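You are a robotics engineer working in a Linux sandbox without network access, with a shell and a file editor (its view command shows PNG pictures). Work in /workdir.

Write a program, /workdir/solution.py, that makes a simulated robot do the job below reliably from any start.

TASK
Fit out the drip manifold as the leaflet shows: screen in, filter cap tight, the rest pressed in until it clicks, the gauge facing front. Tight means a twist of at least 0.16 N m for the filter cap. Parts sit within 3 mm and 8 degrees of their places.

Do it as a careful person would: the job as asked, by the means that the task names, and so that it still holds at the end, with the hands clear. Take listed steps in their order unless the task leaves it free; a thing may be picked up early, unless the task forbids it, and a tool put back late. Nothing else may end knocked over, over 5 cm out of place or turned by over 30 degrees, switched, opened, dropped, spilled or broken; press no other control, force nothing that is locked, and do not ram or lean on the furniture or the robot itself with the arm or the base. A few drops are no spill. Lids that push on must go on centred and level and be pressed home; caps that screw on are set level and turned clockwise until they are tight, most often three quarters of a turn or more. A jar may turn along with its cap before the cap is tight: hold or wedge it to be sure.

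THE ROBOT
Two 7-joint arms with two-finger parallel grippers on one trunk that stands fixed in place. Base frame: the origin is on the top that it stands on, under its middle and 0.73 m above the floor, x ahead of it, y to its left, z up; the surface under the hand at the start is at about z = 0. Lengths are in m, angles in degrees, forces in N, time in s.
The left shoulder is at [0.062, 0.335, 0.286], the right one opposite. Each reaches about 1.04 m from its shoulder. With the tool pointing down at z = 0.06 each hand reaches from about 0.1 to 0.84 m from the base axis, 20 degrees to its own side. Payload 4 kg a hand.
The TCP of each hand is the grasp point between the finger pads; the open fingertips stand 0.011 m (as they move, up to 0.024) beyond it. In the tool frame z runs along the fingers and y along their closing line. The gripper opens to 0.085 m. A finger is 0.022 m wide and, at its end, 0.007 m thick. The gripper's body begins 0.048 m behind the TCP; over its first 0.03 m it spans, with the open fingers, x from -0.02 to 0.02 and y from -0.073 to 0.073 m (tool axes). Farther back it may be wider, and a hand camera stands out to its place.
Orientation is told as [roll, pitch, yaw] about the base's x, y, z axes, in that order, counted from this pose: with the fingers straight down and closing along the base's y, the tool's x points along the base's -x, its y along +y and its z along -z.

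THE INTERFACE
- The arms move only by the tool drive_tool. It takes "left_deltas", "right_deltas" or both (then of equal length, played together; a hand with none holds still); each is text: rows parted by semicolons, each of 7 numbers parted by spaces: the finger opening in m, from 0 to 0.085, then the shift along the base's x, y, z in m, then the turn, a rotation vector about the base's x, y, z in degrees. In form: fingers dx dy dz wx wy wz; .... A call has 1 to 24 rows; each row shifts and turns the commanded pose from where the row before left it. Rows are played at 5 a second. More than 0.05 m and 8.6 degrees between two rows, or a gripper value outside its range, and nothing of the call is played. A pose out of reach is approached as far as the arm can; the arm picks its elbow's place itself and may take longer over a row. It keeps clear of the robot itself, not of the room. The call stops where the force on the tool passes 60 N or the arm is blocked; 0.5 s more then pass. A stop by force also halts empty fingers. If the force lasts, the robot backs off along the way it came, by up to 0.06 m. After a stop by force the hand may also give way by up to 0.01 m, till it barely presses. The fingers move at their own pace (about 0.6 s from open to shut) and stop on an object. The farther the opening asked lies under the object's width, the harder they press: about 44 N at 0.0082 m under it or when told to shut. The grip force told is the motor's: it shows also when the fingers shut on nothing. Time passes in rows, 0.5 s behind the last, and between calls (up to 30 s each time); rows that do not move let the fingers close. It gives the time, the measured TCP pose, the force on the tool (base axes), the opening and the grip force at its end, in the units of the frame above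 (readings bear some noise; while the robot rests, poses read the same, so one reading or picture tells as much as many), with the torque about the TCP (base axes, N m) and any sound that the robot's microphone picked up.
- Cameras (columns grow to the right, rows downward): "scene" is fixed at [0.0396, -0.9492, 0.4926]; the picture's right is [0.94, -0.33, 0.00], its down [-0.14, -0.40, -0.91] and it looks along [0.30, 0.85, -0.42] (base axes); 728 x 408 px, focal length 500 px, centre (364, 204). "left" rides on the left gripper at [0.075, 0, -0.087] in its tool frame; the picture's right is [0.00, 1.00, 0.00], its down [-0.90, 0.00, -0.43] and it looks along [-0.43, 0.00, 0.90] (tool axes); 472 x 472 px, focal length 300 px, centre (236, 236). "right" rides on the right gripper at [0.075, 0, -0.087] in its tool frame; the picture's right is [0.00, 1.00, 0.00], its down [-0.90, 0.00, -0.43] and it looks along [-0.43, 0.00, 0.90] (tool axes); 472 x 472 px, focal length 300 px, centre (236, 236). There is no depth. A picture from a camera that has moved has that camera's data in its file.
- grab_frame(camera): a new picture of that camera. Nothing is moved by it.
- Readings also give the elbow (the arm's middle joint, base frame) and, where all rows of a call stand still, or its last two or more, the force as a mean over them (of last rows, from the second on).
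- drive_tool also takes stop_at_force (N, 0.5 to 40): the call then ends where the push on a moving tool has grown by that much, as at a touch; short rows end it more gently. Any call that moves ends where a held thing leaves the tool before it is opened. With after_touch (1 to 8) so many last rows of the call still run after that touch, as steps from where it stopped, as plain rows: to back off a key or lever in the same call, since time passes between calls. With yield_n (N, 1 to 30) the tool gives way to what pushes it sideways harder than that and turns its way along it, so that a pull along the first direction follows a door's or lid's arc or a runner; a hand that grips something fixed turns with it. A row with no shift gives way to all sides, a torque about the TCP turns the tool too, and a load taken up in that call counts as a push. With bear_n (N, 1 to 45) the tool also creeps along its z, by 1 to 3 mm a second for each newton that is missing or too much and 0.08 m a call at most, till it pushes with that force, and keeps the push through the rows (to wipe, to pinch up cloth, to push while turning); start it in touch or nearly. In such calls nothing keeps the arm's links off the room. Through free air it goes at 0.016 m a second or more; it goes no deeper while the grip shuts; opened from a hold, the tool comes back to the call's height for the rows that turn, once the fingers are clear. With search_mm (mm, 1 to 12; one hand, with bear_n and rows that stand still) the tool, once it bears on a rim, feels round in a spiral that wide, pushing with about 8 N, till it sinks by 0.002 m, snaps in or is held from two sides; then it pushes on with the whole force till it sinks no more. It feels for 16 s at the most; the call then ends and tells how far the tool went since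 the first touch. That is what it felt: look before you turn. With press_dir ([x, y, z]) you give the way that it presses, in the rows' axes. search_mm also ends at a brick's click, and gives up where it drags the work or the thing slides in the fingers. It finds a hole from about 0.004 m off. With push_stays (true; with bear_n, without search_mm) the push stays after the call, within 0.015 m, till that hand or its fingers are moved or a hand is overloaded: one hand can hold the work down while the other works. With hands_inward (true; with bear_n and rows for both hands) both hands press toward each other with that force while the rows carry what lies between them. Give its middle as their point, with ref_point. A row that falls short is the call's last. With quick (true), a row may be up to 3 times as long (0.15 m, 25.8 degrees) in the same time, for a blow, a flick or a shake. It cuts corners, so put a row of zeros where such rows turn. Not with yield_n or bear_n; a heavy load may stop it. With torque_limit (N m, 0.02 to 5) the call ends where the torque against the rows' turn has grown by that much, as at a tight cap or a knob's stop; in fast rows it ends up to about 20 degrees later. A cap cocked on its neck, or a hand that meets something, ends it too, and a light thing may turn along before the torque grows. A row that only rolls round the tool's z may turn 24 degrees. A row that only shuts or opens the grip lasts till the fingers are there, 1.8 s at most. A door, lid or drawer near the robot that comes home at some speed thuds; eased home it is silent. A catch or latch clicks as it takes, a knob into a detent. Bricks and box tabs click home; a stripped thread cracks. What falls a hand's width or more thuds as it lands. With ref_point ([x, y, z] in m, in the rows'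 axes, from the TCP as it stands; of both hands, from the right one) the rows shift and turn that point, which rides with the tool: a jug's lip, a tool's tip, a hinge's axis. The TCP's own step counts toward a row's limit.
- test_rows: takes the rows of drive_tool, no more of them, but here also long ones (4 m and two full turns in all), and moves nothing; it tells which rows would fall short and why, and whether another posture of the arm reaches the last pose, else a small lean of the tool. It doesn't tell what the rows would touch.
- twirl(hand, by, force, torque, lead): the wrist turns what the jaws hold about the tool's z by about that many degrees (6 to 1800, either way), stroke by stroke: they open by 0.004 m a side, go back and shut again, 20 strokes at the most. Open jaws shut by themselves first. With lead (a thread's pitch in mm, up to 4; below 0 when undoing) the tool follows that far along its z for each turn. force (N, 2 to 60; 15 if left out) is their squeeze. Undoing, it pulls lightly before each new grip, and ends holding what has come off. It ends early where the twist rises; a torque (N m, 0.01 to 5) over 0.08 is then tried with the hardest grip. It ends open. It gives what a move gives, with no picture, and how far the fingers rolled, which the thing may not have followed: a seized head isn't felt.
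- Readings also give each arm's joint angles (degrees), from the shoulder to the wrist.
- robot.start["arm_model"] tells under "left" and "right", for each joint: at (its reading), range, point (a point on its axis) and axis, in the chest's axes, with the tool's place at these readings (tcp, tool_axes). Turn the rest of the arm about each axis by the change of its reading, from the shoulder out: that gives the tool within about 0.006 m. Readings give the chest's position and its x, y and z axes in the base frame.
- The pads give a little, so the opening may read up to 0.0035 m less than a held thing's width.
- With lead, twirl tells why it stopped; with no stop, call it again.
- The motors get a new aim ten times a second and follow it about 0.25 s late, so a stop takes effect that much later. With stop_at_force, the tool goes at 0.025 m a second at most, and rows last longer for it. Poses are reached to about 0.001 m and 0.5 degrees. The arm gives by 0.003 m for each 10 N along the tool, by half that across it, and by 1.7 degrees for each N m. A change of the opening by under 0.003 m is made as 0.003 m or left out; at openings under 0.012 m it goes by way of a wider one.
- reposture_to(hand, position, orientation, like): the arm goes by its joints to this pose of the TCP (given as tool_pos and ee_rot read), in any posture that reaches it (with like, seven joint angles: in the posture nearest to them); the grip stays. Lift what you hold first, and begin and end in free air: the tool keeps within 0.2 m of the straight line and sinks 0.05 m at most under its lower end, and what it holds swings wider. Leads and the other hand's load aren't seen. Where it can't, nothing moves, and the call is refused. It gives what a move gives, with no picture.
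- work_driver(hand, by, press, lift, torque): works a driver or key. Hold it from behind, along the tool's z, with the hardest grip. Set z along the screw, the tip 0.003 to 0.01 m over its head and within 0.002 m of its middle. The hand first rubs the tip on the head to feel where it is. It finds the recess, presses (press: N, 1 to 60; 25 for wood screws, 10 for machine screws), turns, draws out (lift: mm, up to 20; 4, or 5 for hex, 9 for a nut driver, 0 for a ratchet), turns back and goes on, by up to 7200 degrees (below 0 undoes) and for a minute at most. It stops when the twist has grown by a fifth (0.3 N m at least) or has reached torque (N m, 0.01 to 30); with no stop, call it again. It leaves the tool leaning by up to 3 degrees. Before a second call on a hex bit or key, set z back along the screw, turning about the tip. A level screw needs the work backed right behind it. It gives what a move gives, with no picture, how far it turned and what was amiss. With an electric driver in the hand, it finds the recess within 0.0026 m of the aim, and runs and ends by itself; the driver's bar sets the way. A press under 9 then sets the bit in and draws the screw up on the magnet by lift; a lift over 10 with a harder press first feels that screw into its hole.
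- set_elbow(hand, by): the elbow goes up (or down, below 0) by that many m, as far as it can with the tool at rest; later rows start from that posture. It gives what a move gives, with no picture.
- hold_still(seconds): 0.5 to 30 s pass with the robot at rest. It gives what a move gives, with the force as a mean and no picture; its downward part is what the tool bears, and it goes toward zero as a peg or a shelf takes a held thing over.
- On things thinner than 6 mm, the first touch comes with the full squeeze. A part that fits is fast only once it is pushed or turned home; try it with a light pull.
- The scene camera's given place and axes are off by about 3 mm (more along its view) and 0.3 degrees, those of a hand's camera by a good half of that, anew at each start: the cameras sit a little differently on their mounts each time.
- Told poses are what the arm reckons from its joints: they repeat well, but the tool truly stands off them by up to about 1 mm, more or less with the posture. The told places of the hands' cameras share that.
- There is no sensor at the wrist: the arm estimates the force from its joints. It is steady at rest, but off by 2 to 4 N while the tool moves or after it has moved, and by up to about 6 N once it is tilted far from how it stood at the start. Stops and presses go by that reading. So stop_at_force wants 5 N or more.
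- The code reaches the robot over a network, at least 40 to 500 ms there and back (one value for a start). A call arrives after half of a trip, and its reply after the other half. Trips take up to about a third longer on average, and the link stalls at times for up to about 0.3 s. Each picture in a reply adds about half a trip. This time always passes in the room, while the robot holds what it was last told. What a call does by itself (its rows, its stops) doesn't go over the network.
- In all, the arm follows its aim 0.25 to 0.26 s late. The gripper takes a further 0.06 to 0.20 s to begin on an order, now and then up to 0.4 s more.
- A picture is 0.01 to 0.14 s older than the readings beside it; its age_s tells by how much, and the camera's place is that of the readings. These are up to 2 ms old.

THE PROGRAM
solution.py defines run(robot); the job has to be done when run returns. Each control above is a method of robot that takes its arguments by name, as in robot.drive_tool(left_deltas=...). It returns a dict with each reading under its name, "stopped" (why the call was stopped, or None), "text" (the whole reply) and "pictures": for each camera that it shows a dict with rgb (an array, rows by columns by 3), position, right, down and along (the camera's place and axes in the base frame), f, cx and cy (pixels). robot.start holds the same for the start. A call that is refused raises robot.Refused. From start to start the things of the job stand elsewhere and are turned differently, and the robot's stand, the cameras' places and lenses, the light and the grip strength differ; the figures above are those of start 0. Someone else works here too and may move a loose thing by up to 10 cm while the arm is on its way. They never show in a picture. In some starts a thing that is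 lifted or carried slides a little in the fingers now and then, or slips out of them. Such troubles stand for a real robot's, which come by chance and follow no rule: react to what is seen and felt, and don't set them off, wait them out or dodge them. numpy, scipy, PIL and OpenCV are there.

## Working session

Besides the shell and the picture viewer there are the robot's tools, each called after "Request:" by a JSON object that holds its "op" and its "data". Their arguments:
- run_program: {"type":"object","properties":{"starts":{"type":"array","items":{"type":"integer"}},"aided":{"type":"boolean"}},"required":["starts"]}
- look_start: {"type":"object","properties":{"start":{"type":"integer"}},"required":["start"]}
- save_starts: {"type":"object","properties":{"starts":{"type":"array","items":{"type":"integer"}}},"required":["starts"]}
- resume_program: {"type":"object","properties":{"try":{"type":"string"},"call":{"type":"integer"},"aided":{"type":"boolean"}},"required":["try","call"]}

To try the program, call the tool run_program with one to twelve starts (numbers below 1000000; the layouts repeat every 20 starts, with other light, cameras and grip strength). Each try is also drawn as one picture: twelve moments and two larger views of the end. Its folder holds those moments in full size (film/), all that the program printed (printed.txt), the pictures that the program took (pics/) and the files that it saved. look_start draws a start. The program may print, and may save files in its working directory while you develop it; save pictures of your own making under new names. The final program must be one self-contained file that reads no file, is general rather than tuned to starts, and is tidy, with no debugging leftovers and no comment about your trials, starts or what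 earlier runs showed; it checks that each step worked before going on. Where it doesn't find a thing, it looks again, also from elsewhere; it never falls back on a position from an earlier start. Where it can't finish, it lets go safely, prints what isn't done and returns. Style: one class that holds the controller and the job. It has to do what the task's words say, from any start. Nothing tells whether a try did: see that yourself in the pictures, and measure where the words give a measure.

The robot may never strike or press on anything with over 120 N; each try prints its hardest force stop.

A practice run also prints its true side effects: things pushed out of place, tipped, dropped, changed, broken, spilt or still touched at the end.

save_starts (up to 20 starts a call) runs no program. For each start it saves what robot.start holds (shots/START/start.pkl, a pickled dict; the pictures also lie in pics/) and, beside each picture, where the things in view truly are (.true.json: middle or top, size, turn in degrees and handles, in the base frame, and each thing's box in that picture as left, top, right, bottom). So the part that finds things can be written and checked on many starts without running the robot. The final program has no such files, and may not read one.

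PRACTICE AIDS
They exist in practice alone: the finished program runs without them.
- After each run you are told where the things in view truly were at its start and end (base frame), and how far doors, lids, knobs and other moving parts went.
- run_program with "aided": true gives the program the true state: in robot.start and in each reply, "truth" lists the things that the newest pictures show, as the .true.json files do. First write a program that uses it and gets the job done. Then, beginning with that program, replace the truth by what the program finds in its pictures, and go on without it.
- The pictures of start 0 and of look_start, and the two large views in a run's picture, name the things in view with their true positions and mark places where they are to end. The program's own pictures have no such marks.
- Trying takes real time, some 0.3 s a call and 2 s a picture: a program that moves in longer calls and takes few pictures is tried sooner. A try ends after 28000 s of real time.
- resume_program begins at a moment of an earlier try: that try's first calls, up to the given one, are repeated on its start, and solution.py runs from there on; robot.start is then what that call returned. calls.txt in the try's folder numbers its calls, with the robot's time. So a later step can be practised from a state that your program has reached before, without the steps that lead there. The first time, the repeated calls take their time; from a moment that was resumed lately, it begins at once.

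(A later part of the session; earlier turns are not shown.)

```bash
cd /workdir && cat dev/src/c_arm.py dev/src/d_vision.py
```

```text
# ---------------------------------------------------------------- the robot

UPPER_ARM, FOREARM, HAND = 420.9, 314.3, 309.5
SHOULDER = {'left': np.array([60, 330, 285.8]), 'right': np.array([60, -330, 285.8])}
SIDE, OTHER = {'left': 1, 'right': -1}, {'left': 'right', 'right': 'left'}
OPEN, SHUT = 85, 3
LENS, GAZE = np.array([75, 0, -87]), np.array([-.431, 0, .902])
TRUNK = [block('', (-100, 90), (-60, 60), (0, 900))] + [rod('', (0, 900), 50, at[:2]) for at in SHOULDER.values()]

# Azimuth toward the arm's own side, shoulder, elbow and the wrist's three joints: limits, and the easy range.
LIMITS = np.array([[-110, 8, 25, -135, -110, -152], [125, 100, 142.5, 135, 110, 152]])
EASY = np.array([[-80, 14, 50, -90, 12, -125], [100, 85, 130, 90, 98, 125]])


def postures(hand, poses):
    """The joint angles for tool poses with the elbow up, for both ways that the wrist may bend."""
    wrist = poses[..., :3, 3] - HAND * poses[..., :3, 2] - SHOULDER[hand]
    reach = np.linalg.norm(wrist, axis=-1)
    elbow = np.arccos(np.clip((reach ** 2 - UPPER_ARM ** 2 - FOREARM ** 2) / (2 * UPPER_ARM * FOREARM), -1, 1))
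    shoulder = np.arccos(wrist[..., 2] / reach) - np.arctan2(FOREARM * np.sin(elbow), UPPER_ARM + FOREARM * np.cos(elbow))
    azimuth = np.arctan2(wrist[..., 1], wrist[..., 0])
    m = about(Y, -np.degrees(shoulder + elbow)) @ about(UP, -np.degrees(azimuth)) @ poses[..., :3, :3] @ about(UP, 180)
    return np.degrees([np.stack([azimuth * SIDE[hand], shoulder, elbow, np.arctan2(way * m[..., 1, 2], way * m[..., 0, 2]),
                                 way * np.arccos(np.clip(m[..., 2, 2], -1, 1)),
                                 np.arctan2(way * m[..., 2, 1], -way * m[..., 2, 0])], -1) for way in (1, -1)])


def arm_at(hand, joints):
    """The elbow's place and the tool's pose for joint angles."""
    azimuth, shoulder, elbow, roll, bend, spin = joints.T
    upper = about(UP, azimuth * SIDE[hand]) @ about(Y, shoulder)
    fore = upper @ about(Y, elbow)
    tool = fore @ about(UP, roll) @ about(Y, bend) @ about(UP, spin + 180)
    joint = SHOULDER[hand] + UPPER_ARM * upper[..., 2]
    return joint, frame(tool, joint + FOREARM * fore[..., 2] + HAND * tool[..., 2])


def distance_to_arm(hand, pose, others):
    """How far the other hand, at each of some poses, keeps from the middle line of an arm with its tool at a pose."""
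    elbow, wrist = arm_at(hand, postures(hand, pose)[0])[0], pose[:3, 3] - HAND * pose[:3, 2]
    arm = np.vstack([np.linspace(a, b, 4) for a, b in ((elbow, SHOULDER[hand]), (elbow, wrist), (wrist, pose[:3, 3]))])
    return np.linalg.norm(carry(others, np.outer((-100, -200, -HAND), UP))[:, :, None] - arm, axis=-1).min((1, 2))


def strain(joints):
    """0 for an easy posture, about 1 more for each joint at its limit, infinite beyond."""
    excess = np.maximum(((joints[..., None, :] - EASY) / (LIMITS - EASY)).max(-2), 0)
    singular = (abs(joints[..., 4]) < 12) & (abs(joints[..., 3]) > 25)
    return np.where((excess.max(-1) > 1) | singular, np.inf, excess.sum(-1) + 1.5 * (joints[..., 4] < 0))


def fingertip(opening):
    """How far the fingertips stand beyond the TCP."""
    return 24.3 - 57.15 + np.sqrt(57.15 ** 2 - (opening / 2 - 5.6) ** 2)


def gripper(opening):
    """The gripper's solids in the tool frame: fingers, their links, and the body with the camera."""
    tip, inner = fingertip(opening), opening / 2

    def pair(half, outline):
        return [solid('black', [(x, side * y, z) for x in (-half, half) for y, z in outline]) for side in (-1, 1)]

    fingers = (pair(11, list(product((inner, inner + 7), (tip - 38, tip))))
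               + pair(7, [(inner + 7, tip - 5), (inner + 13, tip - 8), (inner + 15, tip - 38), (inner + 7, tip - 38)]))
    links = (pair(13.5, [(inner + 4, tip - 34), (inner + 16, tip - 32), (inner + 33, tip - 42), (63 + opening / 7, -75), (38, -95)])
             + pair(19.5, [(inner + 2, tip - 44), (inner + 19, tip - 44), (24, -70), (6, -60)]))
    body = [block('black', (-20, 20), (-40, 40), (-98, -52)), rod('', (-230, -92), 38, sides=12),
            block('', (-56, -30), (-20, 20), (-120, -82)), block('', (62, 100), (-22, 22), (-116, -82)),
            block('', (36, 88), (-45, 45), (-165, -142)), rod('', (-360, -230), 50, sides=12)]
    return fingers, links, body


# ---------------------------------------------------------------- seeing

def tints(image):
    """Redness and blueness against green, whatever the brightness."""
    logs = np.log(image + 12.)
    return logs[..., 0] - logs[..., 1], logs[..., 2] - logs[..., 1]


def white_balance(rgb, grey):
    """The gains that give the mat, the largest teal thing in view, its standard colour; grey masks something neutral."""
    pixels = rgb.reshape(-1, 3).astype('f4')
    cast = rgb[grey & (rgb.max(2) < 200)].mean(0)
    r, b = tints(pixels * cast[1] / cast)
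    mat = (abs(r + .145) < .08) & (abs(b - .03) < .09) & (pixels[:, 1] > 70)
    if mat.mean() < .1:
        return None
    for _ in range(3):
        mat = (np.hypot(r - np.median(r[mat]), b - np.median(b[mat])) < .04) & (pixels[:, 1] > 70)
    return (COLOURS['mat'] / np.median(pixels[mat], axis=0)).astype('f4')


def tone_maps(image):
    """For each tone, how much each pixel looks like it, from -1 to 1."""
    soft = cv2.GaussianBlur(image, (0, 0), .7)
    (r, b), bright = tints(soft), soft.mean(2)
    chroma, gloom = np.hypot(r, b), np.maximum(50 - bright, 0) * .006
    tests = dict(red=[(r + b / 2 - .5) / .12], blue=[(b - .35) / .07], green=[(-r - b - .7) / .25],
                 yellow=[(-b - .68) / .15, (.3 - abs(r - .25)) / .1],
                 black=[(r + b + .035 + gloom) / .02, (.1 + gloom - chroma) / .03, (100 - bright) / 12],
                 white=[(bright - 105) / 20, (.16 - chroma) / .03, (r + .03) / .02],
                 mat=[(-r - .06) / .03, (.1 - abs(b)) / .03], metal=[(.055 - chroma) / .02])
    return {tone: np.clip(np.min(test, axis=0), -1, 1).astype('f4') for tone, test in tests.items()}


def project(view, points):
    local = (points - view.eye) @ view.axes.T
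    return local[..., :2] / np.maximum(local[..., 2:], 1) * view.focal + view.centre


def rays(view, pixels):
    return np.c_[(pixels - view.centre) / view.focal, np.ones(len(pixels))] @ view.axes


def sample(image, pixels):
    pixels = pixels.astype('f4')
    return cv2.remap(image, pixels[..., 0], pixels[..., 1], cv2.INTER_LINEAR)


def in_sight(view, pixels):
    column, row = np.clip(pixels.round(), 0, np.subtract(view.free.shape[::-1], 1)).astype(int).T
    return view.free[row, column] > .5


def paint(solids, pose, view, corner=(0, 0), shape=None):
    """A picture of the solids' numbers, counted from 1."""
    canvas = np.zeros(shape or view.image.shape[:2], np.uint8)
    clouds = [carry(pose, s.points) for s in solids]
    for i in np.argsort([-np.linalg.norm(c.mean(0) - view.eye) for c in clouds]):
        if ((clouds[i] - view.eye) @ view.axes[2]).max() > 10:
            hull = cv2.convexHull(((project(view, clouds[i]) - corner) * 8).round().astype('i4'))
            cv2.fillConvexPoly(canvas, hull, int(i) + 1, shift=3)
    return canvas


def grown(mask, pixels):
    return cv2.dilate(mask.astype('u1'), np.ones((2 * pixels + 1,) * 2, 'u1')) > 0


def nearest_solid(solids, eye, directions):
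    """Which solid each ray meets first; len(solids) for none."""
    depth = np.full((len(solids) + 1, len(directions)), np.inf)
    depth[-1] = 1e6
    directions = unit(directions)
    for i, s in enumerate(solids):
        middle = s.points.mean(0) - eye
        radius = np.linalg.norm(s.points - eye - middle, axis=1).max()
        near = np.flatnonzero(middle @ middle - (directions @ middle) ** 2 < radius ** 2)
        slope = directions[near] @ s.planes[:, :3].T + 1e-12
        t = -(s.planes[:, :3] @ eye + s.planes[:, 3]) / slope
        entry, leave = np.where(slope < 0, t, -np.inf).max(1), np.where(slope > 0, t, np.inf).min(1)
        depth[i, near] = np.where((entry < leave) & (entry > 0), entry, np.inf)
    return depth.argmin(0)


def in_range(view, points, solids, farthest=500, flattest=.5):
    """Whether each point is near, seen from above and not hidden by some solids."""
    sight = points - view.eye
    return ((np.linalg.norm(sight, axis=1) < farthest) & (unit(sight)[:, 2] < -flattest)
            & (nearest_solid(solids, view.eye, sight) == len(solids)))


def shows_well(view, points, solids):
    """Whether a small thing at each point would be plain to see and whole in the picture."""
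    whole = [in_sight(view, project(view, points + 15 * way)) for way in (X, -X, Y, -Y)]
    return in_range(view, points, solids, 420, .6) & np.all(whole, axis=0)


def outline(solids, view, step, hidden_by=()):
    """Visible points where a solid's silhouette borders on another tone: points, picture normals, tones."""
    found = [np.zeros((0, 6))]
    for i, s in enumerate(solids):
        if ((s.points - view.eye) @ view.axes[2]).min() > 15:
            pixels = project(view, s.points)
            a = cv2.convexHull(pixels.astype('f4'), returnPoints=False)[:, 0]
            b = np.roll(a, -1)
            side = pixels[b] - pixels[a]
            length = np.linalg.norm(side, axis=1) + 1e-9
            ends = np.r_[0, np.cumsum(length)]
            along = np.arange(step / 2, ends[-1], step)
            j = np.searchsorted(ends, along) - 1
            share = ((along - ends[j]) / length[j])[:, None]
            found.append(np.c_[s.points[a[j]] * (1 - share) + s.points[b[j]] * share,
                               side[j, 1] / length[j], -side[j, 0] / length[j], np.full(len(j), i)])
    found = np.vstack(found)
    found = found[in_sight(view, project(view, found[:, :3]))]
    points, normals, own = found[:, :3], found[:, 3:5], found[:, 5].astype(int)
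    pixels = project(view, points)
    inside = nearest_solid([*solids, *hidden_by], view.eye, rays(view, pixels - .1 * normals)).clip(0, len(solids))
    outside = nearest_solid(solids, view.eye, rays(view, pixels + normals))
    tones = np.array([s.tone for s in solids] + [''])
    keep = (inside == own) & (tones[inside] != tones[outside])
    return points[keep], normals[keep], tones[inside[keep]], tones[outside[keep]]


def find_edges(view, pixels, normals, inside, outside, reach):
    """The offset along each normal to the edge between the two tones, and how clear that edge is."""
    offsets = np.arange(-reach - 1.5, reach + 1.6, .5)
    spots = (pixels[:, None] + offsets[:, None] * normals[:, None]).astype('f4')
    profile = cv2.remap(view.image, spots[..., 0], spots[..., 1], cv2.INTER_CUBIC, borderMode=cv2.BORDER_REPLICATE)
    beyond = np.array([COLOURS.get(tone, seen) for tone, seen in zip(outside, profile[:, -3:].mean(1))])
    level = (profile * unit(np.array([COLOURS[tone] for tone in inside]) - beyond + 1e-6)[:, None]).sum(2)
    drop = level[:, :-2] - level[:, 2:]
    j = drop[:, 1:-1].argmax(1) + 1
    before, peak, after = (drop[np.arange(len(j)), j + k] for k in (-1, 0, 1))
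    weight = np.where((peak >= before) & (peak >= after) & (peak > 5), np.minimum(peak / 25, 1), 0)
    return offsets[j + 1] + .25 * np.clip((before - after) / np.minimum(before - 2 * peak + after, -1e-6), -1, 1), weight


def adjusted(view, lens):
    """The view with its camera shifted and turned in the camera's own axes."""
    return Bag(**{**vars(view), 'eye': view.eye + lens[:3] @ view.axes, 'axes': turn(lens[3:]).T @ view.axes})


def fit(solids, pose, views, spread, reaches, axes=np.eye(3), wobble=.4, lens_spread=1e-3, step=2., hidden_by=(),
        all_ways=False):
    """Fits a thing's outline to the edges in some views.

    spread tells how far the pose may be off (three shifts and three turns, in the given axes), wobble how far each
    view's place, and lens_spread each hand's camera. Gives the pose, the share of each view's outline that lies on
    an edge (with all_ways: in the direction where that is least), and each hand's camera correction.
    """
    hands = list(SIDE)
    sigma = np.r_[spread, np.tile(lens_spread * np.array([1.5, 1.5, 1.5, .2, .2, .2]), 2), np.full(3 * len(views), wobble + 1e-3)]
    state, start = np.zeros(len(sigma)), pose
    for reach in reaches:
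        model, rows, errors, weights, support = placed(solids, pose), [np.zeros((0, len(sigma)))], [], [], []
        for i, view in enumerate(views):
            lens, own = 6 + 6 * hands.index(view.hand), 18 + 3 * i
            view = adjusted(view, state[lens:lens + 6])
            view.eye = view.eye + state[own:own + 3]
            points, normals, inside, outside = outline(model, view, step, hidden_by)
            if len(points) < 8:
                support.append(np.nan)
                continue
            error, weight = find_edges(view, project(view, points), normals, inside, outside, reach)
            local = (points - view.eye) @ view.axes.T
            slope = np.c_[normals, -(normals * local[:, :2]).sum(1) / local[:, 2]] * view.focal / local[:, 2:]
            world = slope @ view.axes
            row = np.zeros((len(points), len(sigma)))
            row[:, :6] = np.c_[world @ axes, np.radians(np.cross(points - pose[:3, 3], world)) @ axes]
            row[:, lens:lens + 6] = -np.c_[slope, np.radians(np.cross(local, slope))]
            row[:, own:own + 3] = -world
            rows.append(row), errors.extend(error), weights.extend(weight)
            matched = (weight > 0) & (abs(error) < 1)
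            shares = (normals @ about(UP, np.arange(0, 180, 15))[:, :2, 0].T) ** 2 if all_ways else np.ones((len(points), 1))
            support.append((matched @ shares / (shares.sum(0) + 1e-9)).min())
        rows, errors, change = np.vstack(rows), np.array(errors), np.zeros(len(sigma))
        for _ in range(4):
            weight = np.square(weights) / (1 + ((errors - rows @ change) / (reach / 3)) ** 2)
            change = np.linalg.solve(rows.T @ (rows * weight[:, None]) + np.diag(sigma ** -2.),
                                     rows.T @ (errors * weight) - state / sigma ** 2)
        state += change
        pose = frame(turn(axes @ state[3:6]) @ start[:3, :3], start[:3, 3] + axes @ state[:3])
    return pose, np.array(support), dict(zip(hands, state[6:18].reshape(2, 6)))


def top_view(views, tone, height, cell=4):
    """A tone as seen from above at some height, each spot taken from the view that looks down on it most steeply."""
    x, y = np.meshgrid(np.arange(-100, 800, cell), np.arange(-800, 800, cell))
    spots = np.stack([x, y, np.full(x.shape, height)], -1)
    merged, best = np.zeros(x.shape, 'f4'), np.zeros(x.shape)
    for view in views:
        pixels = project(view, spots)
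        steep = unit(view.eye - spots)[..., 2] * (sample(view.free, pixels) > .5)
        merged, best = np.where(steep > best, sample(view.tones[tone], pixels), merged), np.maximum(steep, best)
    return merged, spots


def find_plate(views, tone, half, height, yaws, farthest=np.inf, cell=4):
    """How well a rectangle of some tone matches, and where; what lies beyond the farthest x doesn't count."""
    merged, spots = top_view(views, tone, height, cell)
    merged[spots[..., 0] > farthest] = 0
    size = [max(abs(about(UP, yaws)[:, k, :2]) @ half) // cell + 6 for k in (0, 1)]
    grid = np.stack(np.meshgrid(*(np.arange(-n, n + 1) * cell for n in size)), -1)
    best = (-np.inf, None)
    for yaw in yaws:
        outside = (abs(grid @ about(UP, yaw)[:2, :2]) - half).max(-1)
        pattern = ((outside < 0) * 1. - ((outside > 4) & (outside < 20))).astype('f4')
        score = cv2.filter2D(merged, -1, pattern, borderType=cv2.BORDER_CONSTANT) / abs(pattern).sum()
        if score.max() > best[0]:
            best = score.max(), frame(about(UP, yaw), spots.reshape(-1, 3)[score.argmax()] * (1, 1, 0))
    return best


def on_level(view, pixel, height):
    ray = rays(view, np.reshape(pixel, (1, 2)))[0]
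    return view.eye + ray * (height - view.eye[2]) / min(ray[2], -.05)


def grounds(supports, point, slack=5):
    """The heights of the flat things that may be under a point."""
    beyond = {s.top: np.inf for s in supports}
    for s in supports:
        beyond[s.top] = min(beyond[s.top], (s.planes[abs(s.planes[:, 2]) < .5] @ np.r_[point, 1]).max())
    lowest = max([top for top in beyond if beyond[top] < -slack], default=0)
    return [lowest] + [top for top in beyond if top > lowest and beyond[top] < slack]


def likeness(solids, pose, view):
    """How well the pixels well inside a thing show its tones, from -1 to 1, and the pixels that it covers."""
    canvas, votes = paint(solids, pose, view) * (view.free > 0), []
    for tone in {s.tone for s in solids} & set(view.tones):
        mine = np.array([0] + [s.tone == tone for s in solids], 'u1')[canvas]
        votes.extend(view.tones[tone][cv2.erode(mine, np.ones((3, 3), 'u1')) > 0])
    return (np.mean(votes) if len(votes) > 25 else np.nan), canvas > 0


def blobs(view, kind, taken):
    """Middles of the patches that have the colour and about the size of the kind's key solid."""
    patch = (cv2.GaussianBlur(view.tones[kind.key.tone], (0, 0), 1) > 0) & (view.free > 0) & ~taken
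    depth = cv2.distanceTransform(patch.astype('u1'), cv2.DIST_L2, 5)
    half = np.ptp(kind.key.points, axis=0) / 2
    rows, columns = np.nonzero((depth >= cv2.dilate(depth, np.ones((5, 5), 'u1'))) & (depth > 2))
    found = []
    for i in np.argsort(-depth[rows, columns]):
        pixel = np.array([columns[i], rows[i]], float)
        scale = view.focal / ((on_level(view, pixel, 20) - view.eye) @ view.axes[2])
        if all(np.linalg.norm(pixel - other) > 1.2 * half.max() * scale for other in found):
            if .55 * half.min() < depth[rows[i], columns[i]] / scale < 1.6 * half.max():
                found.append(pixel)
    return found


def ways_to_rest(kind, place, supports):
    """The (turn, height of the middle) with which a part may rest; place gives its spot for a turn and a height."""
    if kind.racked and grounds(supports, place(UPRIGHT, kind.racked)) == [RACK_TOP]:
        ways = [(UPRIGHT, kind.racked)]
    else:
        ways = []
    return ways + [(rest, z + height) for rest, height in kind.rests for z in {0} | {s.top for s in supports}
                   if z in grounds(supports, place(rest, z + height)) and not (ways and rest[2, 2] < -.9)]


def guesses(view, kind, pixel, supports):
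    """The poses in which a resting part would best cover the patch at a pixel."""
    key, found = kind.key.points.mean(0), []
    for rest, height in ways_to_rest(kind, lambda rest, z: on_level(view, pixel, z + (rest @ key)[2]), supports):
        middle = on_level(view, pixel, height + (rest @ key)[2])
        scale = view.focal / ((middle - view.eye) @ view.axes[2])
        half, play = int(np.linalg.norm(kind.points - key, axis=1).max() * scale * 1.15) + 2, int(8 * scale)
        side = 2 * (half + play) + 1
        crops = {s.tone: cv2.getRectSubPix(view.tones[s.tone], (side, side), tuple(pixel))
                 for s in kind.solids if s.tone in view.tones}
        ring = []
        for yaw in [0.] if kind.round and abs(rest[2, 2]) > .9 else np.arange(0, 360, 15.):
            rotation = about(UP, yaw) @ rest
            canvas = paint(kind.solids, frame(rotation, middle - rotation @ key), view, pixel - half, (2 * half + 1,) * 2)
            score = sum(cv2.matchTemplate(crop, np.array([0] + [s.tone == tone for s in kind.solids], 'f4')[canvas], cv2.TM_CCORR)
                        for tone, crop in crops.items())
            _, top, _, at = cv2.minMaxLoc(score)
            ring.append((top * (top > .15 * np.count_nonzero(canvas)),
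                         frame(rotation, on_level(view, pixel + at - play, middle[2]) - rotation @ key)))
        found += [ring[i] for i in range(len(ring)) if ring[i][0] >= max(1, ring[i - 1][0], ring[(i + 1) % len(ring)][0])]
    found.sort(key=lambda guess: -guess[0])
    return [pose for score, pose in found[:5] if score > .7 * found[0][0]]


def levelled(kind, pose):
    """The same pose of a round part, spun so that its y axis is level."""
    axis = pose[:3, 2]
    if not kind.round or abs(axis[2]) > .999:
        return pose
    side = unit(np.cross(UP, axis))
    return frame(np.c_[np.cross(side, axis), side, axis], pose[:3, 3])


def settle(kind, pose, views, supports):
    """Fits a loose part as resting flat on its support, unless it is seen to lean."""
    pose, support, _ = fit(kind.solids, pose, views, (4, 4, 1.5, 10, 10, 12), (5, 3, 2, 2), step=1.5, hidden_by=supports)
    for rest, height in ways_to_rest(kind, lambda rest, z: pose[:3, 3], supports):
        up = pose[:3, :3] @ rest[2]
        if kind.round and abs(rest[2, 2]) < .1:
            up = unit(UP - pose[:3, 2] * pose[2, 2] + 1e-9)
        if up[2] > np.cos(np.radians(13)) and abs(pose[2, 3] - height) < 3:
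            flat = frame(turn(np.degrees(np.cross(up, UP))) @ pose[:3, :3], np.r_[pose[:2, 3], height])
            flat, firm, _ = fit(kind.solids, flat, views, (3, 3, .2, .3, .3, 8), (3, 2), step=1.5, hidden_by=supports)
            if up[2] > np.cos(np.radians(5)) or np.nansum(firm - support) > -.06 * len(views):
                pose, support = frame(flat[:3, :3], np.r_[flat[:2, 3], height]), firm
                break
    sunk = min(grounds(supports, pose[:3, 3])) - carry(pose, kind.points)[:, 2].min()
    return levelled(kind, shifted(pose, np.clip(sunk, 0, 2) * UP)), support


def fit_held(kind, expected, closing, view):
    """The pose of a part that may have slid and tipped between the pads, and the share of its outline that fits.

    Its distance from the camera can't be told as well as it is known, so it is left as expected.
    """
    sight = unit(expected[:3, 3] - view.eye)
    axes, tries = np.c_[np.cross(closing, sight), closing, sight], []
    for slide, tip in product((0, -2.5, 2.5, -5, 5, -8, 8, -11, 11), (0., -12., 12.)):
        start = frame(about(closing, tip) @ expected[:3, :3], expected[:3, 3] + slide * axes[:, 0])
        pose, support, _ = fit(kind.solids, start, [view], (1.2, .5, .1, .5, 3, .5), (4, 2, 2), axes, wobble=0, step=1.5)
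        tries.append((np.nan_to_num(support[0]) - np.dot((.015, .008), gap(pose, expected)), pose, support[0]))
    return max(tries, key=lambda one: one[0])[1:]


def hollowness(pose, views):
    """How much the end of the cap that is taken for its mouth looks hollow (above 0) or closed, as far as it is seen."""
    spokes, total = about(UP, np.arange(0, 360, 10.)) @ X, 0
    for view in views:
        rim, inside = (project(view, carry(pose, radius * spokes - 15 * UP)) for radius in (23.8, 17))
        facing = unit(pose[:3, 3] - 15 * pose[:3, 2] - view.eye) @ pose[:3, 2]
        if facing > .3 and in_sight(view, rim).mean() > .8:
            rim, inside = (sample(view.image, pixels[None, in_sight(view, rim)]).mean(2) for pixels in (rim, inside))
            total += facing * np.clip((.62 - np.percentile(inside, 15) / np.median(rim)) / .2, -1, 1)
    return total


def right_way_round(pose, views, expected, supports):
    """The cap's pose with its mouth at the end that looks hollow, or else where it was last known to be."""
    flipped = pose @ frame(INVERTED)
    earlier = sum(thing.pose[:3, 2] @ pose[:3, 2] for thing in expected if thing.name == 'cap')
    if hollowness(pose, views) - hollowness(flipped, views) + .25 * earlier < 0:
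        return settle(KINDS['cap'], flipped, views, supports)[0]
    return pose


def find_parts(views, names, expected, known, supports, within):
    """The loose parts in some views.

    expected: parts as they were last seen; known: solids that are no parts; within: tells whether a place counts.
    """
    taken = [grown(paint(known, frame(), view), 2) for view in views]
    found = []
    for name in names:
        kind, tried = KINDS[name], []
        for view, mask in zip(views, taken):
            spots = [pixel for pixel in blobs(view, kind, mask)
                     if within(point := on_level(view, pixel, 20)) and in_range(view, point[None], TRUNK)]
            earlier = [thing.pose for thing in expected
                       if thing.name == name and within(thing.pose[:3, 3]) and shows_well(view, thing.pose[None, :3, 3], TRUNK)]
            for guess in earlier + [guess for pixel in spots for guess in guesses(view, kind, pixel, supports)]:
                if any(close(guess, other, 3, 10) for other in tried):
                    continue
                tried.append(guess)
                pose, edges = settle(kind, guess, views, supports)
                tones, covers = zip(*(likeness(kind.solids, pose, other) for other in views))
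                areas = np.array([cover.sum() for cover in covers]) * np.isfinite(tones) * np.isfinite(edges)
                if areas.any():
                    tone, edge = (np.nansum(areas * np.array(x)) / areas.sum() for x in (tones, edges))
                    brightness = np.median(np.vstack([other.image[cover] for other, cover in zip(views, covers)]))
                    if tone > .2 and edge > .5 and tone + edge > 1.1 and (name != 'stopper' or brightness < 68):
                        found.append(Bag(name=name, pose=pose, tone=tone, edge=edge, covers=covers,
                                         weight=(1 + tone) * edge * np.sqrt(areas.sum())))
    parts = []
    for thing in sorted(found, key=lambda thing: -thing.weight):
        shared = sum((cover & mask).sum() for cover, mask in zip(thing.covers, taken))
        if shared < .5 * sum(cover.sum() for cover in thing.covers):
            taken = [mask | cover for cover, mask in zip(thing.covers, taken)]
            parts.append(thing)
            if thing.name == 'cap':
                thing.pose = right_way_round(thing.pose, views, expected, supports)
    return parts
```

```bash
cd /workdir && cat dev/src/e_plan.py
```

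```text
# ---------------------------------------------------------------- planning

MAP_CORNER, MAP_SIZE = np.array([[-400, -1000], [1300, 2000]])

# For fingers, links and body: the least gap sideways, an ample one, and the least gap below.
GAPS = (1, 5, .8), (4, 10, 3), (7, 22, 5)
PLAY = 5


def relief(solids):
    """Maps of the heights above which each portion of the gripper is clear of some solids, just and amply."""
    heights = np.zeros(MAP_SIZE, 'f4')
    for s in sorted(solids, key=lambda s: s.points[:, 2].max()):
        hull = cv2.convexHull(((s.points[:, :2] - MAP_CORNER)[:, ::-1] * 8).round().astype('i4'))
        cv2.fillConvexPoly(heights, hull, float(s.points[:, 2].max()), shift=3)

    def widened(by):
        return cv2.dilate(heights, cv2.getStructuringElement(cv2.MORPH_ELLIPSE if by < 8 else cv2.MORPH_RECT, (2 * by + 1,) * 2))

    return [(widened(least) + below, widened(ample) + below) for least, ample, below in GAPS]


def headroom(heights, points, poses):
    """How far some points that ride with each pose stay above a height map."""
    spots = carry(poses.astype('f4'), points.astype('f4'))
    cells = np.clip((spots[..., :2] - MAP_CORNER + .5).astype('i4'), 0, MAP_SIZE - 1)
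    return (spots[..., 2] - heights[cells[..., 0], cells[..., 1]]).min(-1)


@lru_cache(maxsize=None)
def gripper_skin(width, play=0):
    """Points on the fingers, links and body of a gripper that shuts to a width from some more."""
    (pads, _, _), (fingers, links, body) = gripper(width), gripper(min(width + play, OPEN))
    return skin(pads[:2] + fingers, 3), skin(links, 7), skin(body, 15)


def crowding(maps, clouds, poses):
    """0 for tool poses that are amply clear, more for tight ones, infinite for those that touch."""
    cost = np.zeros(len(poses))
    for (least, ample), cloud in zip(maps, clouds):
        for chunk in np.array_split(np.flatnonzero(cost < np.inf), len(poses) // 300 + 1):
            cost[chunk] += np.where(headroom(least, cloud, poses[chunk]) < 0, np.inf, .8 * (headroom(ample, cloud, poses[chunk]) < 0))
    return cost


@lru_cache(maxsize=None)
def grasps(name):
    """The tool's poses in a part's frame by which it may be held, with their widths, uses and costs.

    The hand leans so that a part picked up lying can be put down upright. The pads sit off centre where they lean,
    so that their lower corner stays above the ground.
    """
    kind, found = KINDS[name], []
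    leans = [(angle, 5.5 * np.sin(np.radians(2 * angle))) for angle in (0, 15, 25, 32, 38, 45, 52)] + [(0, 6), (15, 6.5)]
    leans += [(-angle, -offset) for angle, offset in leans[1:]]
    for axis, z, reach, use in kind.holds:
        along = kind.points @ axis
        point = z * UP + axis * ((along.max() + along.min()) / 2 - z * axis[2])
        across = [way for way in np.vstack([np.eye(3), -np.eye(3)]) if abs(way @ axis) < .01 and (way[0] >= 0 or not kind.round)]
        for down, (angle, offset), side in product(across, leans, (1, -1)):
            forward, sine = about(axis, angle) @ down, np.sin(np.radians(angle))
            depth = (reach - 11 * abs(sine) + offset * sine) / (forward @ down)
            if depth > 2.9:
                tcp = point + offset * np.cross(axis, forward) + (depth - fingertip(np.ptp(along))) * forward
                pose = frame(np.c_[np.cross(side * axis, forward), side * axis, forward], tcp)
                fits = use == 'fit' or use == 'screw' and angle == offset == 0
                skew = 1 + abs(axis[2] * np.hypot(*axis[:2])) * 4 if use == 'free' else 0
                found.append((pose, round(np.ptp(along)), fits, use == 'free', skew + abs(offset) / 20 + .3 * (use == 'shift')))
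    return Bag(**dict(zip(('poses', 'widths', 'fits', 'skew', 'costs'), map(np.array, zip(*found)))))


def alike(kind, pose):
    """The poses that can't be told from this one and may serve for a grasp."""
    return pose[None] if kind.round and abs(pose[2, 2]) < .9 else pose @ kind.spins


def ways_to_put_down(kind):
    """The (turn, height of the middle) with which a part may be put down for a new grasp."""
    return [(levelled(kind, frame(about(UP, yaw) @ rest))[:3, :3], height) for rest, height in kind.rests + kind.topples if rest[2, 2] > -.9
            for yaw in ([0.] if kind.round and rest[2, 2] > .9 else np.arange(0, 360, 30.))]


def ways_out(thing, solids, headings):
    """The straight shifts by which a part can be pushed without being wedged against some solids."""
    lengths = np.arange(0, 345, 5)
    shifts = lengths[:, None, None] * (about(UP, headings) @ X)
    spots = thing.pose[:3, 3] + shifts
    room = np.min([(spots @ s.planes[:, :3].T + s.planes[:, 3]).max(-1) for s in solids], axis=0)
    clear = np.minimum.accumulate(room) > np.minimum(room[0], 10) - 2
    return shifts[clear & np.isin(lengths, (20, 35, 60, 100, 160, 220, 280, 340))[:, None]]


def pushes(thing, way):
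    """Poses of the shut gripper with its tips behind a part; how far each has to go to touch it, and its drawback."""
    choices = product(range(0, 360, 90), (-45, -25, 0, 25, 45), range(-16, 17, 4), range(-6, 13, 3), (10, 15, 25))
    yaw, lean, aside, rise, back = np.transpose(list(choices))
    rotations = about(UP, yaw + np.degrees(np.arctan2(way[1], way[0]))) @ about(Y, lean) @ DOWN
    extent = (KINDS[thing.name].points @ thing.pose[:3, :3].T @ -way).max()
    tips = np.c_[aside, rise, -extent - back] @ np.array([np.cross(UP, way), UP, way])
    poses, pads = frame(rotations, tips - rotations[..., 2] * fingertip(SHUT)), gripper_skin(SHUT)[0]
    spots = carry(poses, pads[pads[:, 2] > 12][::3])
    miss = np.linalg.norm(np.cross(spots, way), axis=-1)
    slack, miss = -np.where(miss < 7.5, spots @ way, -np.inf).max(1) - 7, miss.min(1)
    some = miss < 6.5
    return shifted(poses[some], thing.pose[:3, 3]), slack[some], (miss[some] / 3) ** 2 + abs(aside[some]) / 10


def seat_pose(name, place):
    return frame(position=(*place, KINDS[name].seat))


def with_ends(path):
    """Raises a height profile so that it climbs once and comes down once."""
    path = cv2.dilate(path[None], np.ones((1, 9), 'u1'))[0]
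    return np.minimum(np.maximum.accumulate(path), np.maximum.accumulate(path[::-1])[::-1])


def line(start, end, count=40):
    share = np.linspace(0, 1, count)[:, None]
    return frame(turn(share * turn_vector(end[:3, :3] @ start[:3, :3].T)) @ start[:3, :3],
                 start[:3, 3] + share * (end[:3, 3] - start[:3, 3]))


def rows_along(path, step):
    """The shifts and turns that follow a path of poses in rows of at most a step's length."""
    def steps(poses):
        return np.diff(poses[:, :3, 3], axis=0), turn_vector(poses[1:, :3, :3] @ np.swapaxes(poses[:-1, :3, :3], 1, 2))

    shifts, turns = steps(path)
    progress = np.r_[0, np.cumsum(np.maximum(np.linalg.norm(shifts, axis=1) / step, np.linalg.norm(turns, axis=1) / 8) + 1e-9)]
    at = np.interp(np.linspace(0, progress[-1], int(progress[-1]) + 2), progress, np.arange(len(path)))
    index = at.astype(int).clip(0, len(path) - 2)
    share = (at - index)[:, None]
    shifts, turns = steps(frame(turn(turns[index] * share) @ path[index, :3, :3], path[index, :3, 3] + shifts[index] * share))
    return np.c_[shifts / 1000, turns]
```

```bash
cd /workdir && sed -n 1,400p dev/src/f_job.py
```

```text
# ---------------------------------------------------------------- the controller and the job

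class ManifoldFitter:
    """A step that goes wrong raises RuntimeError: the hand puts down what it holds, and the step is tried anew.

    A part that can't be found or got at raises LookupError: its step is put off.
    """

    def __init__(self, robot):
        self.robot, self.state = robot, dict(robot.start)
        self.opening = {hand: min(self.width(hand), OPEN) for hand in SIDE}
        self.gains, self.lens = {}, {hand: np.zeros(6) for hand in SIDE}
        self.board = self.leaflet = self.manifold = self.hand = self.held = None
        self.loose, self.fitted, self.failed, self.stiff = [], [], [], set()
        self.unseen = np.zeros((0, 3))
        self.clicked = self.manifold_lost = self.left_at_seat = False

    # ---- readings and plain moves

    def call(self, control, **arguments):
        reply = getattr(self.robot, control)(**arguments)
        self.state.update(reply)
        self.clicked |= 'heard: snap' in reply['text'] or 'heard: click' in reply['text']
        return reply

    def tool(self, hand=None):
        hand = hand or self.hand
        rotation = Rotation.from_euler('xyz', self.state[hand + '_ee_rot'], degrees=True).as_matrix() @ DOWN
        return frame(rotation, np.multiply(self.state[hand + '_tool_pos'], 1000))

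    def width(self, hand=None):
        return self.state[(hand or self.hand) + '_width'] * 1000

    def grip(self):
        return self.state[self.hand + '_grip_force']

    def posture(self):
        """The joint angles that the present pose has with the elbow up."""
        both = postures(self.hand, self.tool())
        wrist = np.multiply(self.state[self.hand + '_joint angles'][4:], (SIDE[self.hand], 1, SIDE[self.hand]))
        both[:, 3:] = wrist + (both[:, 3:] - wrist + 180) % 360 - 180
        return both[np.argmin(abs(both[:, 3:] - wrist) @ (1, 3, 1))]

    def play(self, rows, **options):
        """Plays rows of shifts and turns. Tells why the hand was stopped, if it was."""
        for first in range(0, len(rows), 24):
            deltas = '; '.join(' '.join(f'{x:.5f}' for x in (self.opening[self.hand] / 1000, *row)) for row in rows[first:first + 24])
            stopped = self.call('drive_tool', **{self.hand + '_deltas': deltas}, **options)['stopped']
            if stopped:
                break
        if self.held and self.grip() < 4:
            name, self.held = self.held.name, None
            self.lose_track(self.tool()[:3, 3])
            raise RuntimeError(f'the {name} slipped out of the fingers')
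        return stopped

    def move(self, target, step=30, **options):
        return self.play(rows_along(line(self.tool(), target), step), **options)

    def lift(self, height, step=30):
        self.move(shifted(self.tool(), height * UP), step)

    def lower(self, target, force=7):
        """Moves gently to a pose, or as far as a touch."""
        return self.move(target, 2.5, stop_at_force=force)

    def fingers(self, opening):
        self.opening[self.hand] = float(np.clip(opening, 0, OPEN))
        self.play(np.zeros((1, 6)))

    # ---- the room, and ways through it

    def assembly(self):
        return MANIFOLD + [s for name, place in self.fitted for s in placed(KINDS[name].solids, seat_pose(name, place))]

    def fixtures(self):
        return placed(self.assembly() + BRACKETS, self.manifold)

    def supports(self):
        return placed(BOARD[:4], self.board) + placed(MANIFOLD[:1], self.manifold)

    def no_parts(self):
        """The solids that might be taken for loose parts."""
        return self.fixtures()[1:] + placed(PICTURES, self.leaflet)

    def obstacles(self, without=None):
        if self.manifold is None:
            return TRUNK + UNEXPLORED
        things = [s for thing in self.loose if thing is not without for s in placed(KINDS[thing.name].solids, thing.pose)]
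        return TRUNK + placed(BOARD + BENCH, self.board) + placed(SLOPE, self.leaflet) + self.fixtures() + things

    def margin(self, points):
        """How far some points lie inside the mat's edge."""
        return (MAT - abs(points[..., :2] - self.board[:2, 3])).min(-1)

    def on_table(self, points, inset):
        spots = points[..., :2] - self.board[:2, 3]
        return np.minimum(spots - TABLE[0], TABLE[1] - spots).min(-1) > inset

    def parking(self, hand):
        """Where a hand waits while the other works."""
        if hand == 'right':
            return frame(about(UP, -80) @ DOWN, (140, -720, 220))
        return frame(DOWN, (420, 370 if self.board is None else self.board[1, 3] + 440, 250))

    def elbow_room(self, hand, joints=None):
        """How far an elbow keeps from the window: now, or at some joint angles."""
        limit = 465 if self.board is None else self.board[1, 3] + 535
        if joints is None:
            return limit - self.state[hand + '_elbow'][1] * 1000
        return limit - SHOULDER[hand][1] - SIDE[hand] * UPPER_ARM * np.sin(np.radians(joints[..., :2])).prod(-1)

    def effort(self, hand, poses):
        """How hard it is for a hand to reach some tool poses and keep its arm clear; more where it failed before."""
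        joints = postures(hand, poses)
        near = distance_to_arm(OTHER[hand], self.parking(OTHER[hand]), poses) < 200
        again = sum(np.linalg.norm((poses - failed)[:, :2] * (30, 30, 30, 1), axis=(1, 2)) < 10 for failed in self.failed)
        return np.where(near | (self.elbow_room(hand, joints[0]) < 45), np.inf, strain(joints).min(0) + 3 * again)

    def route(self, knots, target, heights):
        """A path through some postures to a pose, raised clear of everything, or None."""
        joints = np.vstack([np.linspace(a, b, int(abs(b - a).max()) + 2) for a, b in zip(knots, knots[1:])])
        path = arm_at(self.hand, joints)[1]
        points = np.vstack([cloud[::4] for cloud in gripper_skin(5 * round(self.width() / 5))])
        if self.held:
            points = np.vstack([points, carry(np.linalg.inv(self.held.grasp), KINDS[self.held.name].points)])
        rise = with_ends(path[:, 2, 3] + np.maximum(15 - headroom(heights, points, path), 0)) - path[:, 2, 3]
        path = shifted(path, np.outer(rise, UP))
        arm, apart = postures(self.hand, path)[0], distance_to_arm(OTHER[self.hand], self.tool(OTHER[self.hand]), path)
        room = self.elbow_room(self.hand, arm)
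        if (rise.max() < 300 and arm[:, 1].min() > min(4, knots[0][1] - 1) and arm[:, 2].min() > 15
                and apart.min() > min(170, apart[0] - 10, apart[-1] - 10) and room.min() > min(35, room[0] - 5)):
            return np.vstack([line(self.tool(), path[0]), path, line(path[-1], target)])

    def follow(self, path):
        """Plays a path, in short pieces while the elbow is near the window: the arm may swing it out on its own."""
        rows, stopped = rows_along(path, 28 if self.held else 45), None
        while len(rows) and not stopped:
            count = int(np.clip(self.elbow_room(self.hand) / 20, 3, 24))
            rows, stopped = rows[count:], self.play(rows[:count])
            if self.elbow_room(self.hand) < min(80, self.elbow_room(self.hand, self.posture()) - 25):
                self.call('set_elbow', hand=self.hand, by=.3)
        return stopped

    def travel(self, target):
        """Goes to a pose over whatever is or may be in the way, and comes straight down to it."""
        (least, ample), here = relief(self.obstacles())[-1], self.posture()
        both = postures(self.hand, target)
        there = both[np.argmin(np.minimum(strain(both), 9) + abs(both - here).max(1) / 300)]
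        azimuth, *_, spin = (here + there) / 2
        detours = [np.r_[share * azimuth, 25, 115, 0, 40, spin] for share in (1, 0)] + [np.r_[there[0], here[1:]], np.r_[here[0], there[1:]]]
        ways = [[here, there]] + [[here, detour, there] for detour in detours]
        paths = (self.route(knots, target, heights) for heights in (ample.clip(TALLEST_PART), ample, least) for knots in ways)
        path = next((path for path in paths if path is not None), None)
        trouble = 'there is no clear way' if path is None else self.follow(path)
        if not trouble and not close(self.tool(), target, 1.5, 1) and close(self.tool(), target, 25, 15):
            trouble = self.move(target)
        if trouble or not close(self.tool(), target, 3, 2):
            self.failed.append(target)
            raise RuntimeError(f'the {self.hand} hand did not arrive: {trouble or "it fell short"}')

    def straighten(self):
        """Brings the elbow back over the arm, where the planning expects it; by the joints if the arm is tangled."""
        def astray():
            return np.linalg.norm(arm_at(hand, self.posture())[0] - np.multiply(self.state[hand + '_elbow'], 1000))

        hand = self.hand
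        if self.state[hand + '_joint angles'][1] >= 0 and astray() > 60:
            self.call('set_elbow', hand=hand, by=.3)
        joints = self.state[hand + '_joint angles']
        if joints[1] < 0 or astray() > 200 or max(abs(joints[4]), abs(joints[6])) > 165:
            place = SHOULDER[hand] * (0, 1, 0) + (450, 0, 300)
            azimuth, shoulder, elbow, roll, bend, spin = postures(hand, frame(DOWN, place))[0].clip(-140, 140)
            self.lift(max(220 - self.tool()[2, 3], 0))
            try:
                self.call('reposture_to', hand=hand, position=list(place / 1000), orientation=[0, 0, 0],
                          like=[-azimuth, shoulder, 0, elbow, SIDE[hand] * roll, bend, SIDE[hand] * spin])
            except self.robot.Refused:
                self.call('set_elbow', hand=hand, by=.3)

    def use(self, hand):
        """Makes a hand the working one, with the other out of its way."""
        if hand != self.hand:
            self.hand = OTHER[hand]
            self.straighten()
            self.travel(self.easiest(frame(about(UP, np.arange(0, 360, 30.)) @ DOWN, self.parking(self.hand)[:3, 3])))
            self.hand = hand
        self.straighten()

    def easiest(self, poses, costs=0):
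        """Of some tool poses, the one that is easy on the arm and quickly reached."""
        joints = postures(self.hand, poses)
        costs = costs + (strain(joints) + abs(joints - self.posture()).max(-1) / 120).min(0)
        if costs.min() == np.inf:
            raise RuntimeError('a place is out of reach')
        return poses[costs.argmin()]

    # ---- looking

    def picture(self):
        hand = self.hand
        shot = self.call('grab_frame', camera=hand)['pictures'][hand]
        view = adjusted(Bag(hand=hand, image=shot['rgb'].astype('f4'), eye=np.multiply(shot['position'], 1000),
                            axes=Rotation.from_matrix([shot['right'], shot['down'], shot['along']]).as_matrix(),
                            focal=shot['f'], centre=np.array([shot['cx'], shot['cy']]) - .5), self.lens[hand])
        fingers, links, body = gripper(min(self.width(), OPEN))
        own = paint(fingers + links + body[:1], self.tool(), view) > 0
        if self.gains.get(hand) is None:
            self.gains[hand] = white_balance(view.image, ~grown(~own, 4))
        view.image *= 1 if self.gains[hand] is None else self.gains[hand]
        view.tones = tone_maps(view.image)
        view.free = np.pad(~grown(own, 4 if self.held else 6)[4:-4, 4:-4], 4).astype('f4')
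        return view

    def look(self, point, distance, offsets=(0,), yaws=range(0, 360, 15)):
        """Pictures of a point from about a distance, with the camera shifted sideways by each offset."""
        yaw, lean, extra = np.array(list(product(yaws, (-30, -15, 0, 12, 25, 40), (0, 40, 90))), float).T
        rotations = about(UP, yaw) @ about(Y, lean) @ DOWN
        poses = frame(rotations, point - np.einsum('nij,nj->ni', rotations, LENS + np.outer(distance + extra, GAZE)))
        maps, costs = relief(self.obstacles()), abs(lean - 12) / 30 + extra / 50
        for offset in offsets:
            aside = poses @ frame(position=offset * Y)
            costs += self.effort(self.hand, aside) + 4 * crowding(maps, gripper_skin(OPEN), shifted(aside, -10 * UP))
        pose, views = self.easiest(poses, costs), []
        self.opening[self.hand] = OPEN
        for spot in sorted((pose @ frame(position=offset * Y) for offset in offsets), key=lambda spot: gap(spot, self.tool())[0]):
            self.travel(spot)
            views.append(self.picture())
        return views

    def find_manifold(self, views):
        _, guess = find_plate(views, 'metal', (200, 65), 15, np.arange(-90, 90, 4.), self.board[0, 3] + 175)
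        tries = [fit(self.assembly(), guess @ frame(about(UP, yaw)), views, (10, 10, 1, .5, 1, 4), (10, 7, 5, 3), lens_spread=1, step=4)
                 for yaw in (0, 180)]
        pose, support, _ = max(tries, key=lambda one: np.nansum(one[1]))
        if not (support > .55).any():
            raise RuntimeError('the manifold is not seen')
        self.manifold = pose

    def find_leaflet(self, views):
        """Finds the sheet's foot, and along it the stretch where the paper's margin outshines the table."""
        foot = fit(SHEET, shifted(self.board, 195 * X), views, (5, .1, .1, .1, .1, .7), (9, 6, 3, 2), step=4)[0]
        along, paper = np.arange(-320, 321, 2), 0
        for view in views:
            margin, table = (project(view, carry(foot, np.outer(along, Y) + spot)) for spot in ((3, 0, 5), (-4, 0, 0)))
            contrast = (1, -1.25) @ sample(view.image[..., 2], np.array([margin, table]))
            paper += np.clip(contrast / 15, -1, 1) * in_sight(view, margin) * in_sight(view, table)
        middle = max(range(-90, 91, 2), key=lambda y: paper[abs(along - y) < 210].sum())
        self.leaflet = fit(SHEET, shifted(foot, middle * Y), views, (2, 3, .1, .1, .1, .5), (5, 3, 2), step=4)[0]

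    def calibrate(self, views):
        """Finds how the working hand's camera sits on its mount, from views of the manifold."""
        along = self.manifold[:3, 0]
        yaw = np.degrees(np.arctan2(along[1], along[0]))
        for x, yaws in ((100, (yaw + 90, yaw - 90)), (-70, (yaw, yaw + 180))):
            views = views + self.look(self.manifold[:3, 3] + x * along + 50 * UP, 240, yaws=np.add.outer(yaws, (-30, 0, 30)).ravel())
        self.manifold, _, lens = fit(self.assembly(), self.manifold, views, (5, 5, 1, .3, 1, 2), (7, 5, 3, 2, 2),
                                     self.manifold[:3, :3], lens_spread=1, step=3)
        self.lens[self.hand] += lens[self.hand]
        return [adjusted(view, lens[self.hand]) for view in views]

    def explore(self):
        """Finds the board and the manifold, and the parts round them."""
        self.use('right')
        views = []
        for x, y in ((350, -400), (350, -170), (350, 50), (280, -280), (420, -60)):
            views += self.look(np.array([x, y, MAT_TOP]), 365, yaws=(90, -90))
            if len(views) < 3:
                continue
            _, guess = find_plate(views, 'mat', (170, 430), MAT_TOP, [0.])
            self.board, support, _ = fit(BOARD, guess, views, (8, 8, .1, .02, .02, 1), (8, 5, 3, 2), lens_spread=1, step=4)
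            if np.nanmean(support) > .4:
                break
        else:
            raise RuntimeError('the board is not seen')
        self.find_leaflet(views)
        self.find_manifold(views)
        self.loose = []
        self.lose_track(self.board[:3, 3])
        self.note(self.calibrate(views)[:-2])
        self.use('left')
        views = [self.look(self.board[:3, 3] + (-30, y, MAT_TOP), 340, yaws=(90, -90))[0] for y in (350, 180)]
        self.note(self.calibrate(views)[:-2])
        self.manifold_lost = False
        self.search(KINDS)
        return True

    def lose_track(self, point):
        """Counts the whole table as unseen, to be searched outward from a point."""
        cells = carry(self.board, np.array(list(product(*map(range, TABLE[0] + 10, TABLE[1], (25, 25)), [20]))))
        cells = cells[headroom(relief(self.obstacles())[0][0], np.zeros((1, 3)), frame(position=cells)) > -10]
        self.unseen = cells[np.argsort(np.linalg.norm(cells - point, axis=1) + 250 * (self.margin(cells) < -45))]

    def note(self, views, middle=None):
        """Brings the board and the list of loose parts up to date from some views: all over them, or round a point."""
        def missing(thing):
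            tones = [likeness(KINDS[thing.name].solids, thing.pose, view)[0] for view in views
                     if shows_well(view, thing.pose[None, :3, 3], known + TRUNK)]
            return np.isfinite(tones).any() and np.nanmax(tones) < 0

        def within(points):
            near = [np.linalg.norm((points - centre)[..., :2], axis=-1) < radius for centre, radius in areas]
            return self.on_table(points, 0) & np.any(near, axis=0)

        board, support, _ = fit(BOARD, self.board, views, (1.5, 1.5, .05, .01, .01, .1), (4, 2, 2), step=3, hidden_by=self.fixtures())
        if (support > .6).any():
            self.board = board
        known = self.no_parts()
        gone = [thing for thing in self.loose if missing(thing)]
        areas = [(UP, np.inf) if middle is None else (middle, 170)] + [(thing.pose[:3, 3], 110) for thing in gone]
        found = find_parts(views, [name for name in KINDS if self.needed(name)], self.loose, known, self.supports(), within)
        kept = [thing for thing in self.loose if not missing(thing)]
        found = [new for new in found if new.name != 'stopper' or not any(
            thing.name != 'stopper' and gap(thing.pose, new.pose)[0] < np.ptp(KINDS[thing.name].points[:, 0]) * .7 for thing in kept)]
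        self.loose = [thing for thing in kept if all(gap(thing.pose, new.pose)[0] > 15 for new in found)] + found
        for thing in gone:
            if len(self.about_table(thing.name)) < self.needed(thing.name):
                self.lose_track(thing.pose[:3, 3])
        for view in views:
            self.unseen = self.unseen[~(within(self.unseen) & shows_well(view, self.unseen, known + TRUNK))]
        return found

    def needed(self, name):
        return sum(seat[0] == name for seat in SEATS if seat not in self.fitted)

    def about_table(self, name):
        return [thing for thing in self.loose if thing.name == name]

    def search(self, names):
        """Looks over what is unseen of the table, till no part of some kinds is missing."""
        while len(self.unseen) and any(len(self.about_table(name)) < self.needed(name) for name in names):
            distance = np.linalg.norm(self.unseen - self.unseen[0], axis=1)
            aim, self.unseen = self.unseen[distance < 130].mean(0), self.unseen[distance > 45]
            try:
                self.use(max(SIDE, key=lambda hand: SIDE[hand] * aim[1] + 250 * (hand == self.hand and aim[0] > 200)))
                self.note(self.look(aim, 280))
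            except RuntimeError as trouble:
                print(f'While searching: {trouble}.')

    def forget(self, thing):
        self.loose = [other for other in self.loose if other is not thing]

    def look_closely(self, thing, place):
        """Finds a known part anew from close by, with the hand that is to take it. Gives None if it has gone."""
        point, plan = thing.pose[:3, 3], self.plan(thing, place, quick=True)
        self.use(plan.hand if plan.cost < np.inf else max(SIDE, key=lambda hand: SIDE[hand] * point[1]))
        try:
            both = self.look(point, 215, (-55, 55))
            for views in (both, both[1:]):
                found = [new for new in self.note(views, point) if new.name == thing.name and gap(new.pose, thing.pose)[0] < 120]
                if found:
                    return min(found, key=lambda new: gap(new.pose, thing.pose)[0]), views
            return self.lose_track(point)
        finally:
            self.forget(thing)

    def locate(self, name, place):
        """A loose part of a kind, just seen from close by, and the views of it. One near the mat's edge goes first."""
        def drawback(thing):
            return self.plan(thing, place, quick=True).cost + np.clip(self.margin(thing.pose[:3, 3]), 0, 30) / 10

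        for _ in range(6):
            self.search([name])
            if not self.about_table(name):
                self.lose_track(self.board[:3, 3])
                self.search([name])
            if not self.about_table(name):
                break
            sighting = self.look_closely(min(self.about_table(name), key=drawback), place)
            if sighting:
                return sighting
        raise LookupError(f'no loose {name} is seen')

    def sight_manifold(self, view):
        """The manifold's pose as it appears from where the hand is now."""
        tries = [fit(self.assembly(), self.manifold, [view], (3, 3, .4, .1, .1, .6), reaches, wobble=0, step=3, all_ways=True)
                 for reaches in ((3, 2, 2, 2), (5, 3, 2, 2), (9, 6, 3, 2, 2))]
        pose, support, _ = max(tries, key=lambda one: one[1][0])
        if not support[0] > .32 or not close(pose, self.manifold, 6, 3):
            self.manifold_lost = True
            raise RuntimeError('the manifold is not where it was')
        return pose

    # ---- choosing grasps

    def grasp_costs(self, name, placements, chosen, maps):
        """For each hand, placement and grasp: the cost of the best tool pose, and that pose."""
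        kind, all_grasps = KINDS[name], grasps(name)
        variants = [alike(kind, placement) for placement in placements]
        owner = np.repeat(np.arange(len(placements)), [len(some) for some in variants])
        poses = np.vstack(variants)[:, None] @ all_grasps.poses
        variant, grasp = np.nonzero(chosen & (poses[..., 2, 2] < -.56) & (abs(poses[..., 2, 1]) < .38))
        poses = poses[variant, grasp]
        costs, best = np.full((2, len(placements), len(chosen)), np.inf), np.zeros((2, len(placements), len(chosen), 4, 4))
        if len(poses):
            efforts = np.array([self.effort(hand, poses) + self.effort(hand, shifted(poses, 60 * UP)) for hand in SIDE]) / 2
            efforts += 1.5 * (1 + poses[:, 2, 2]) + 6 * abs(poses[:, 2, 1])
            for width in np.unique(all_grasps.widths[grasp]):
```

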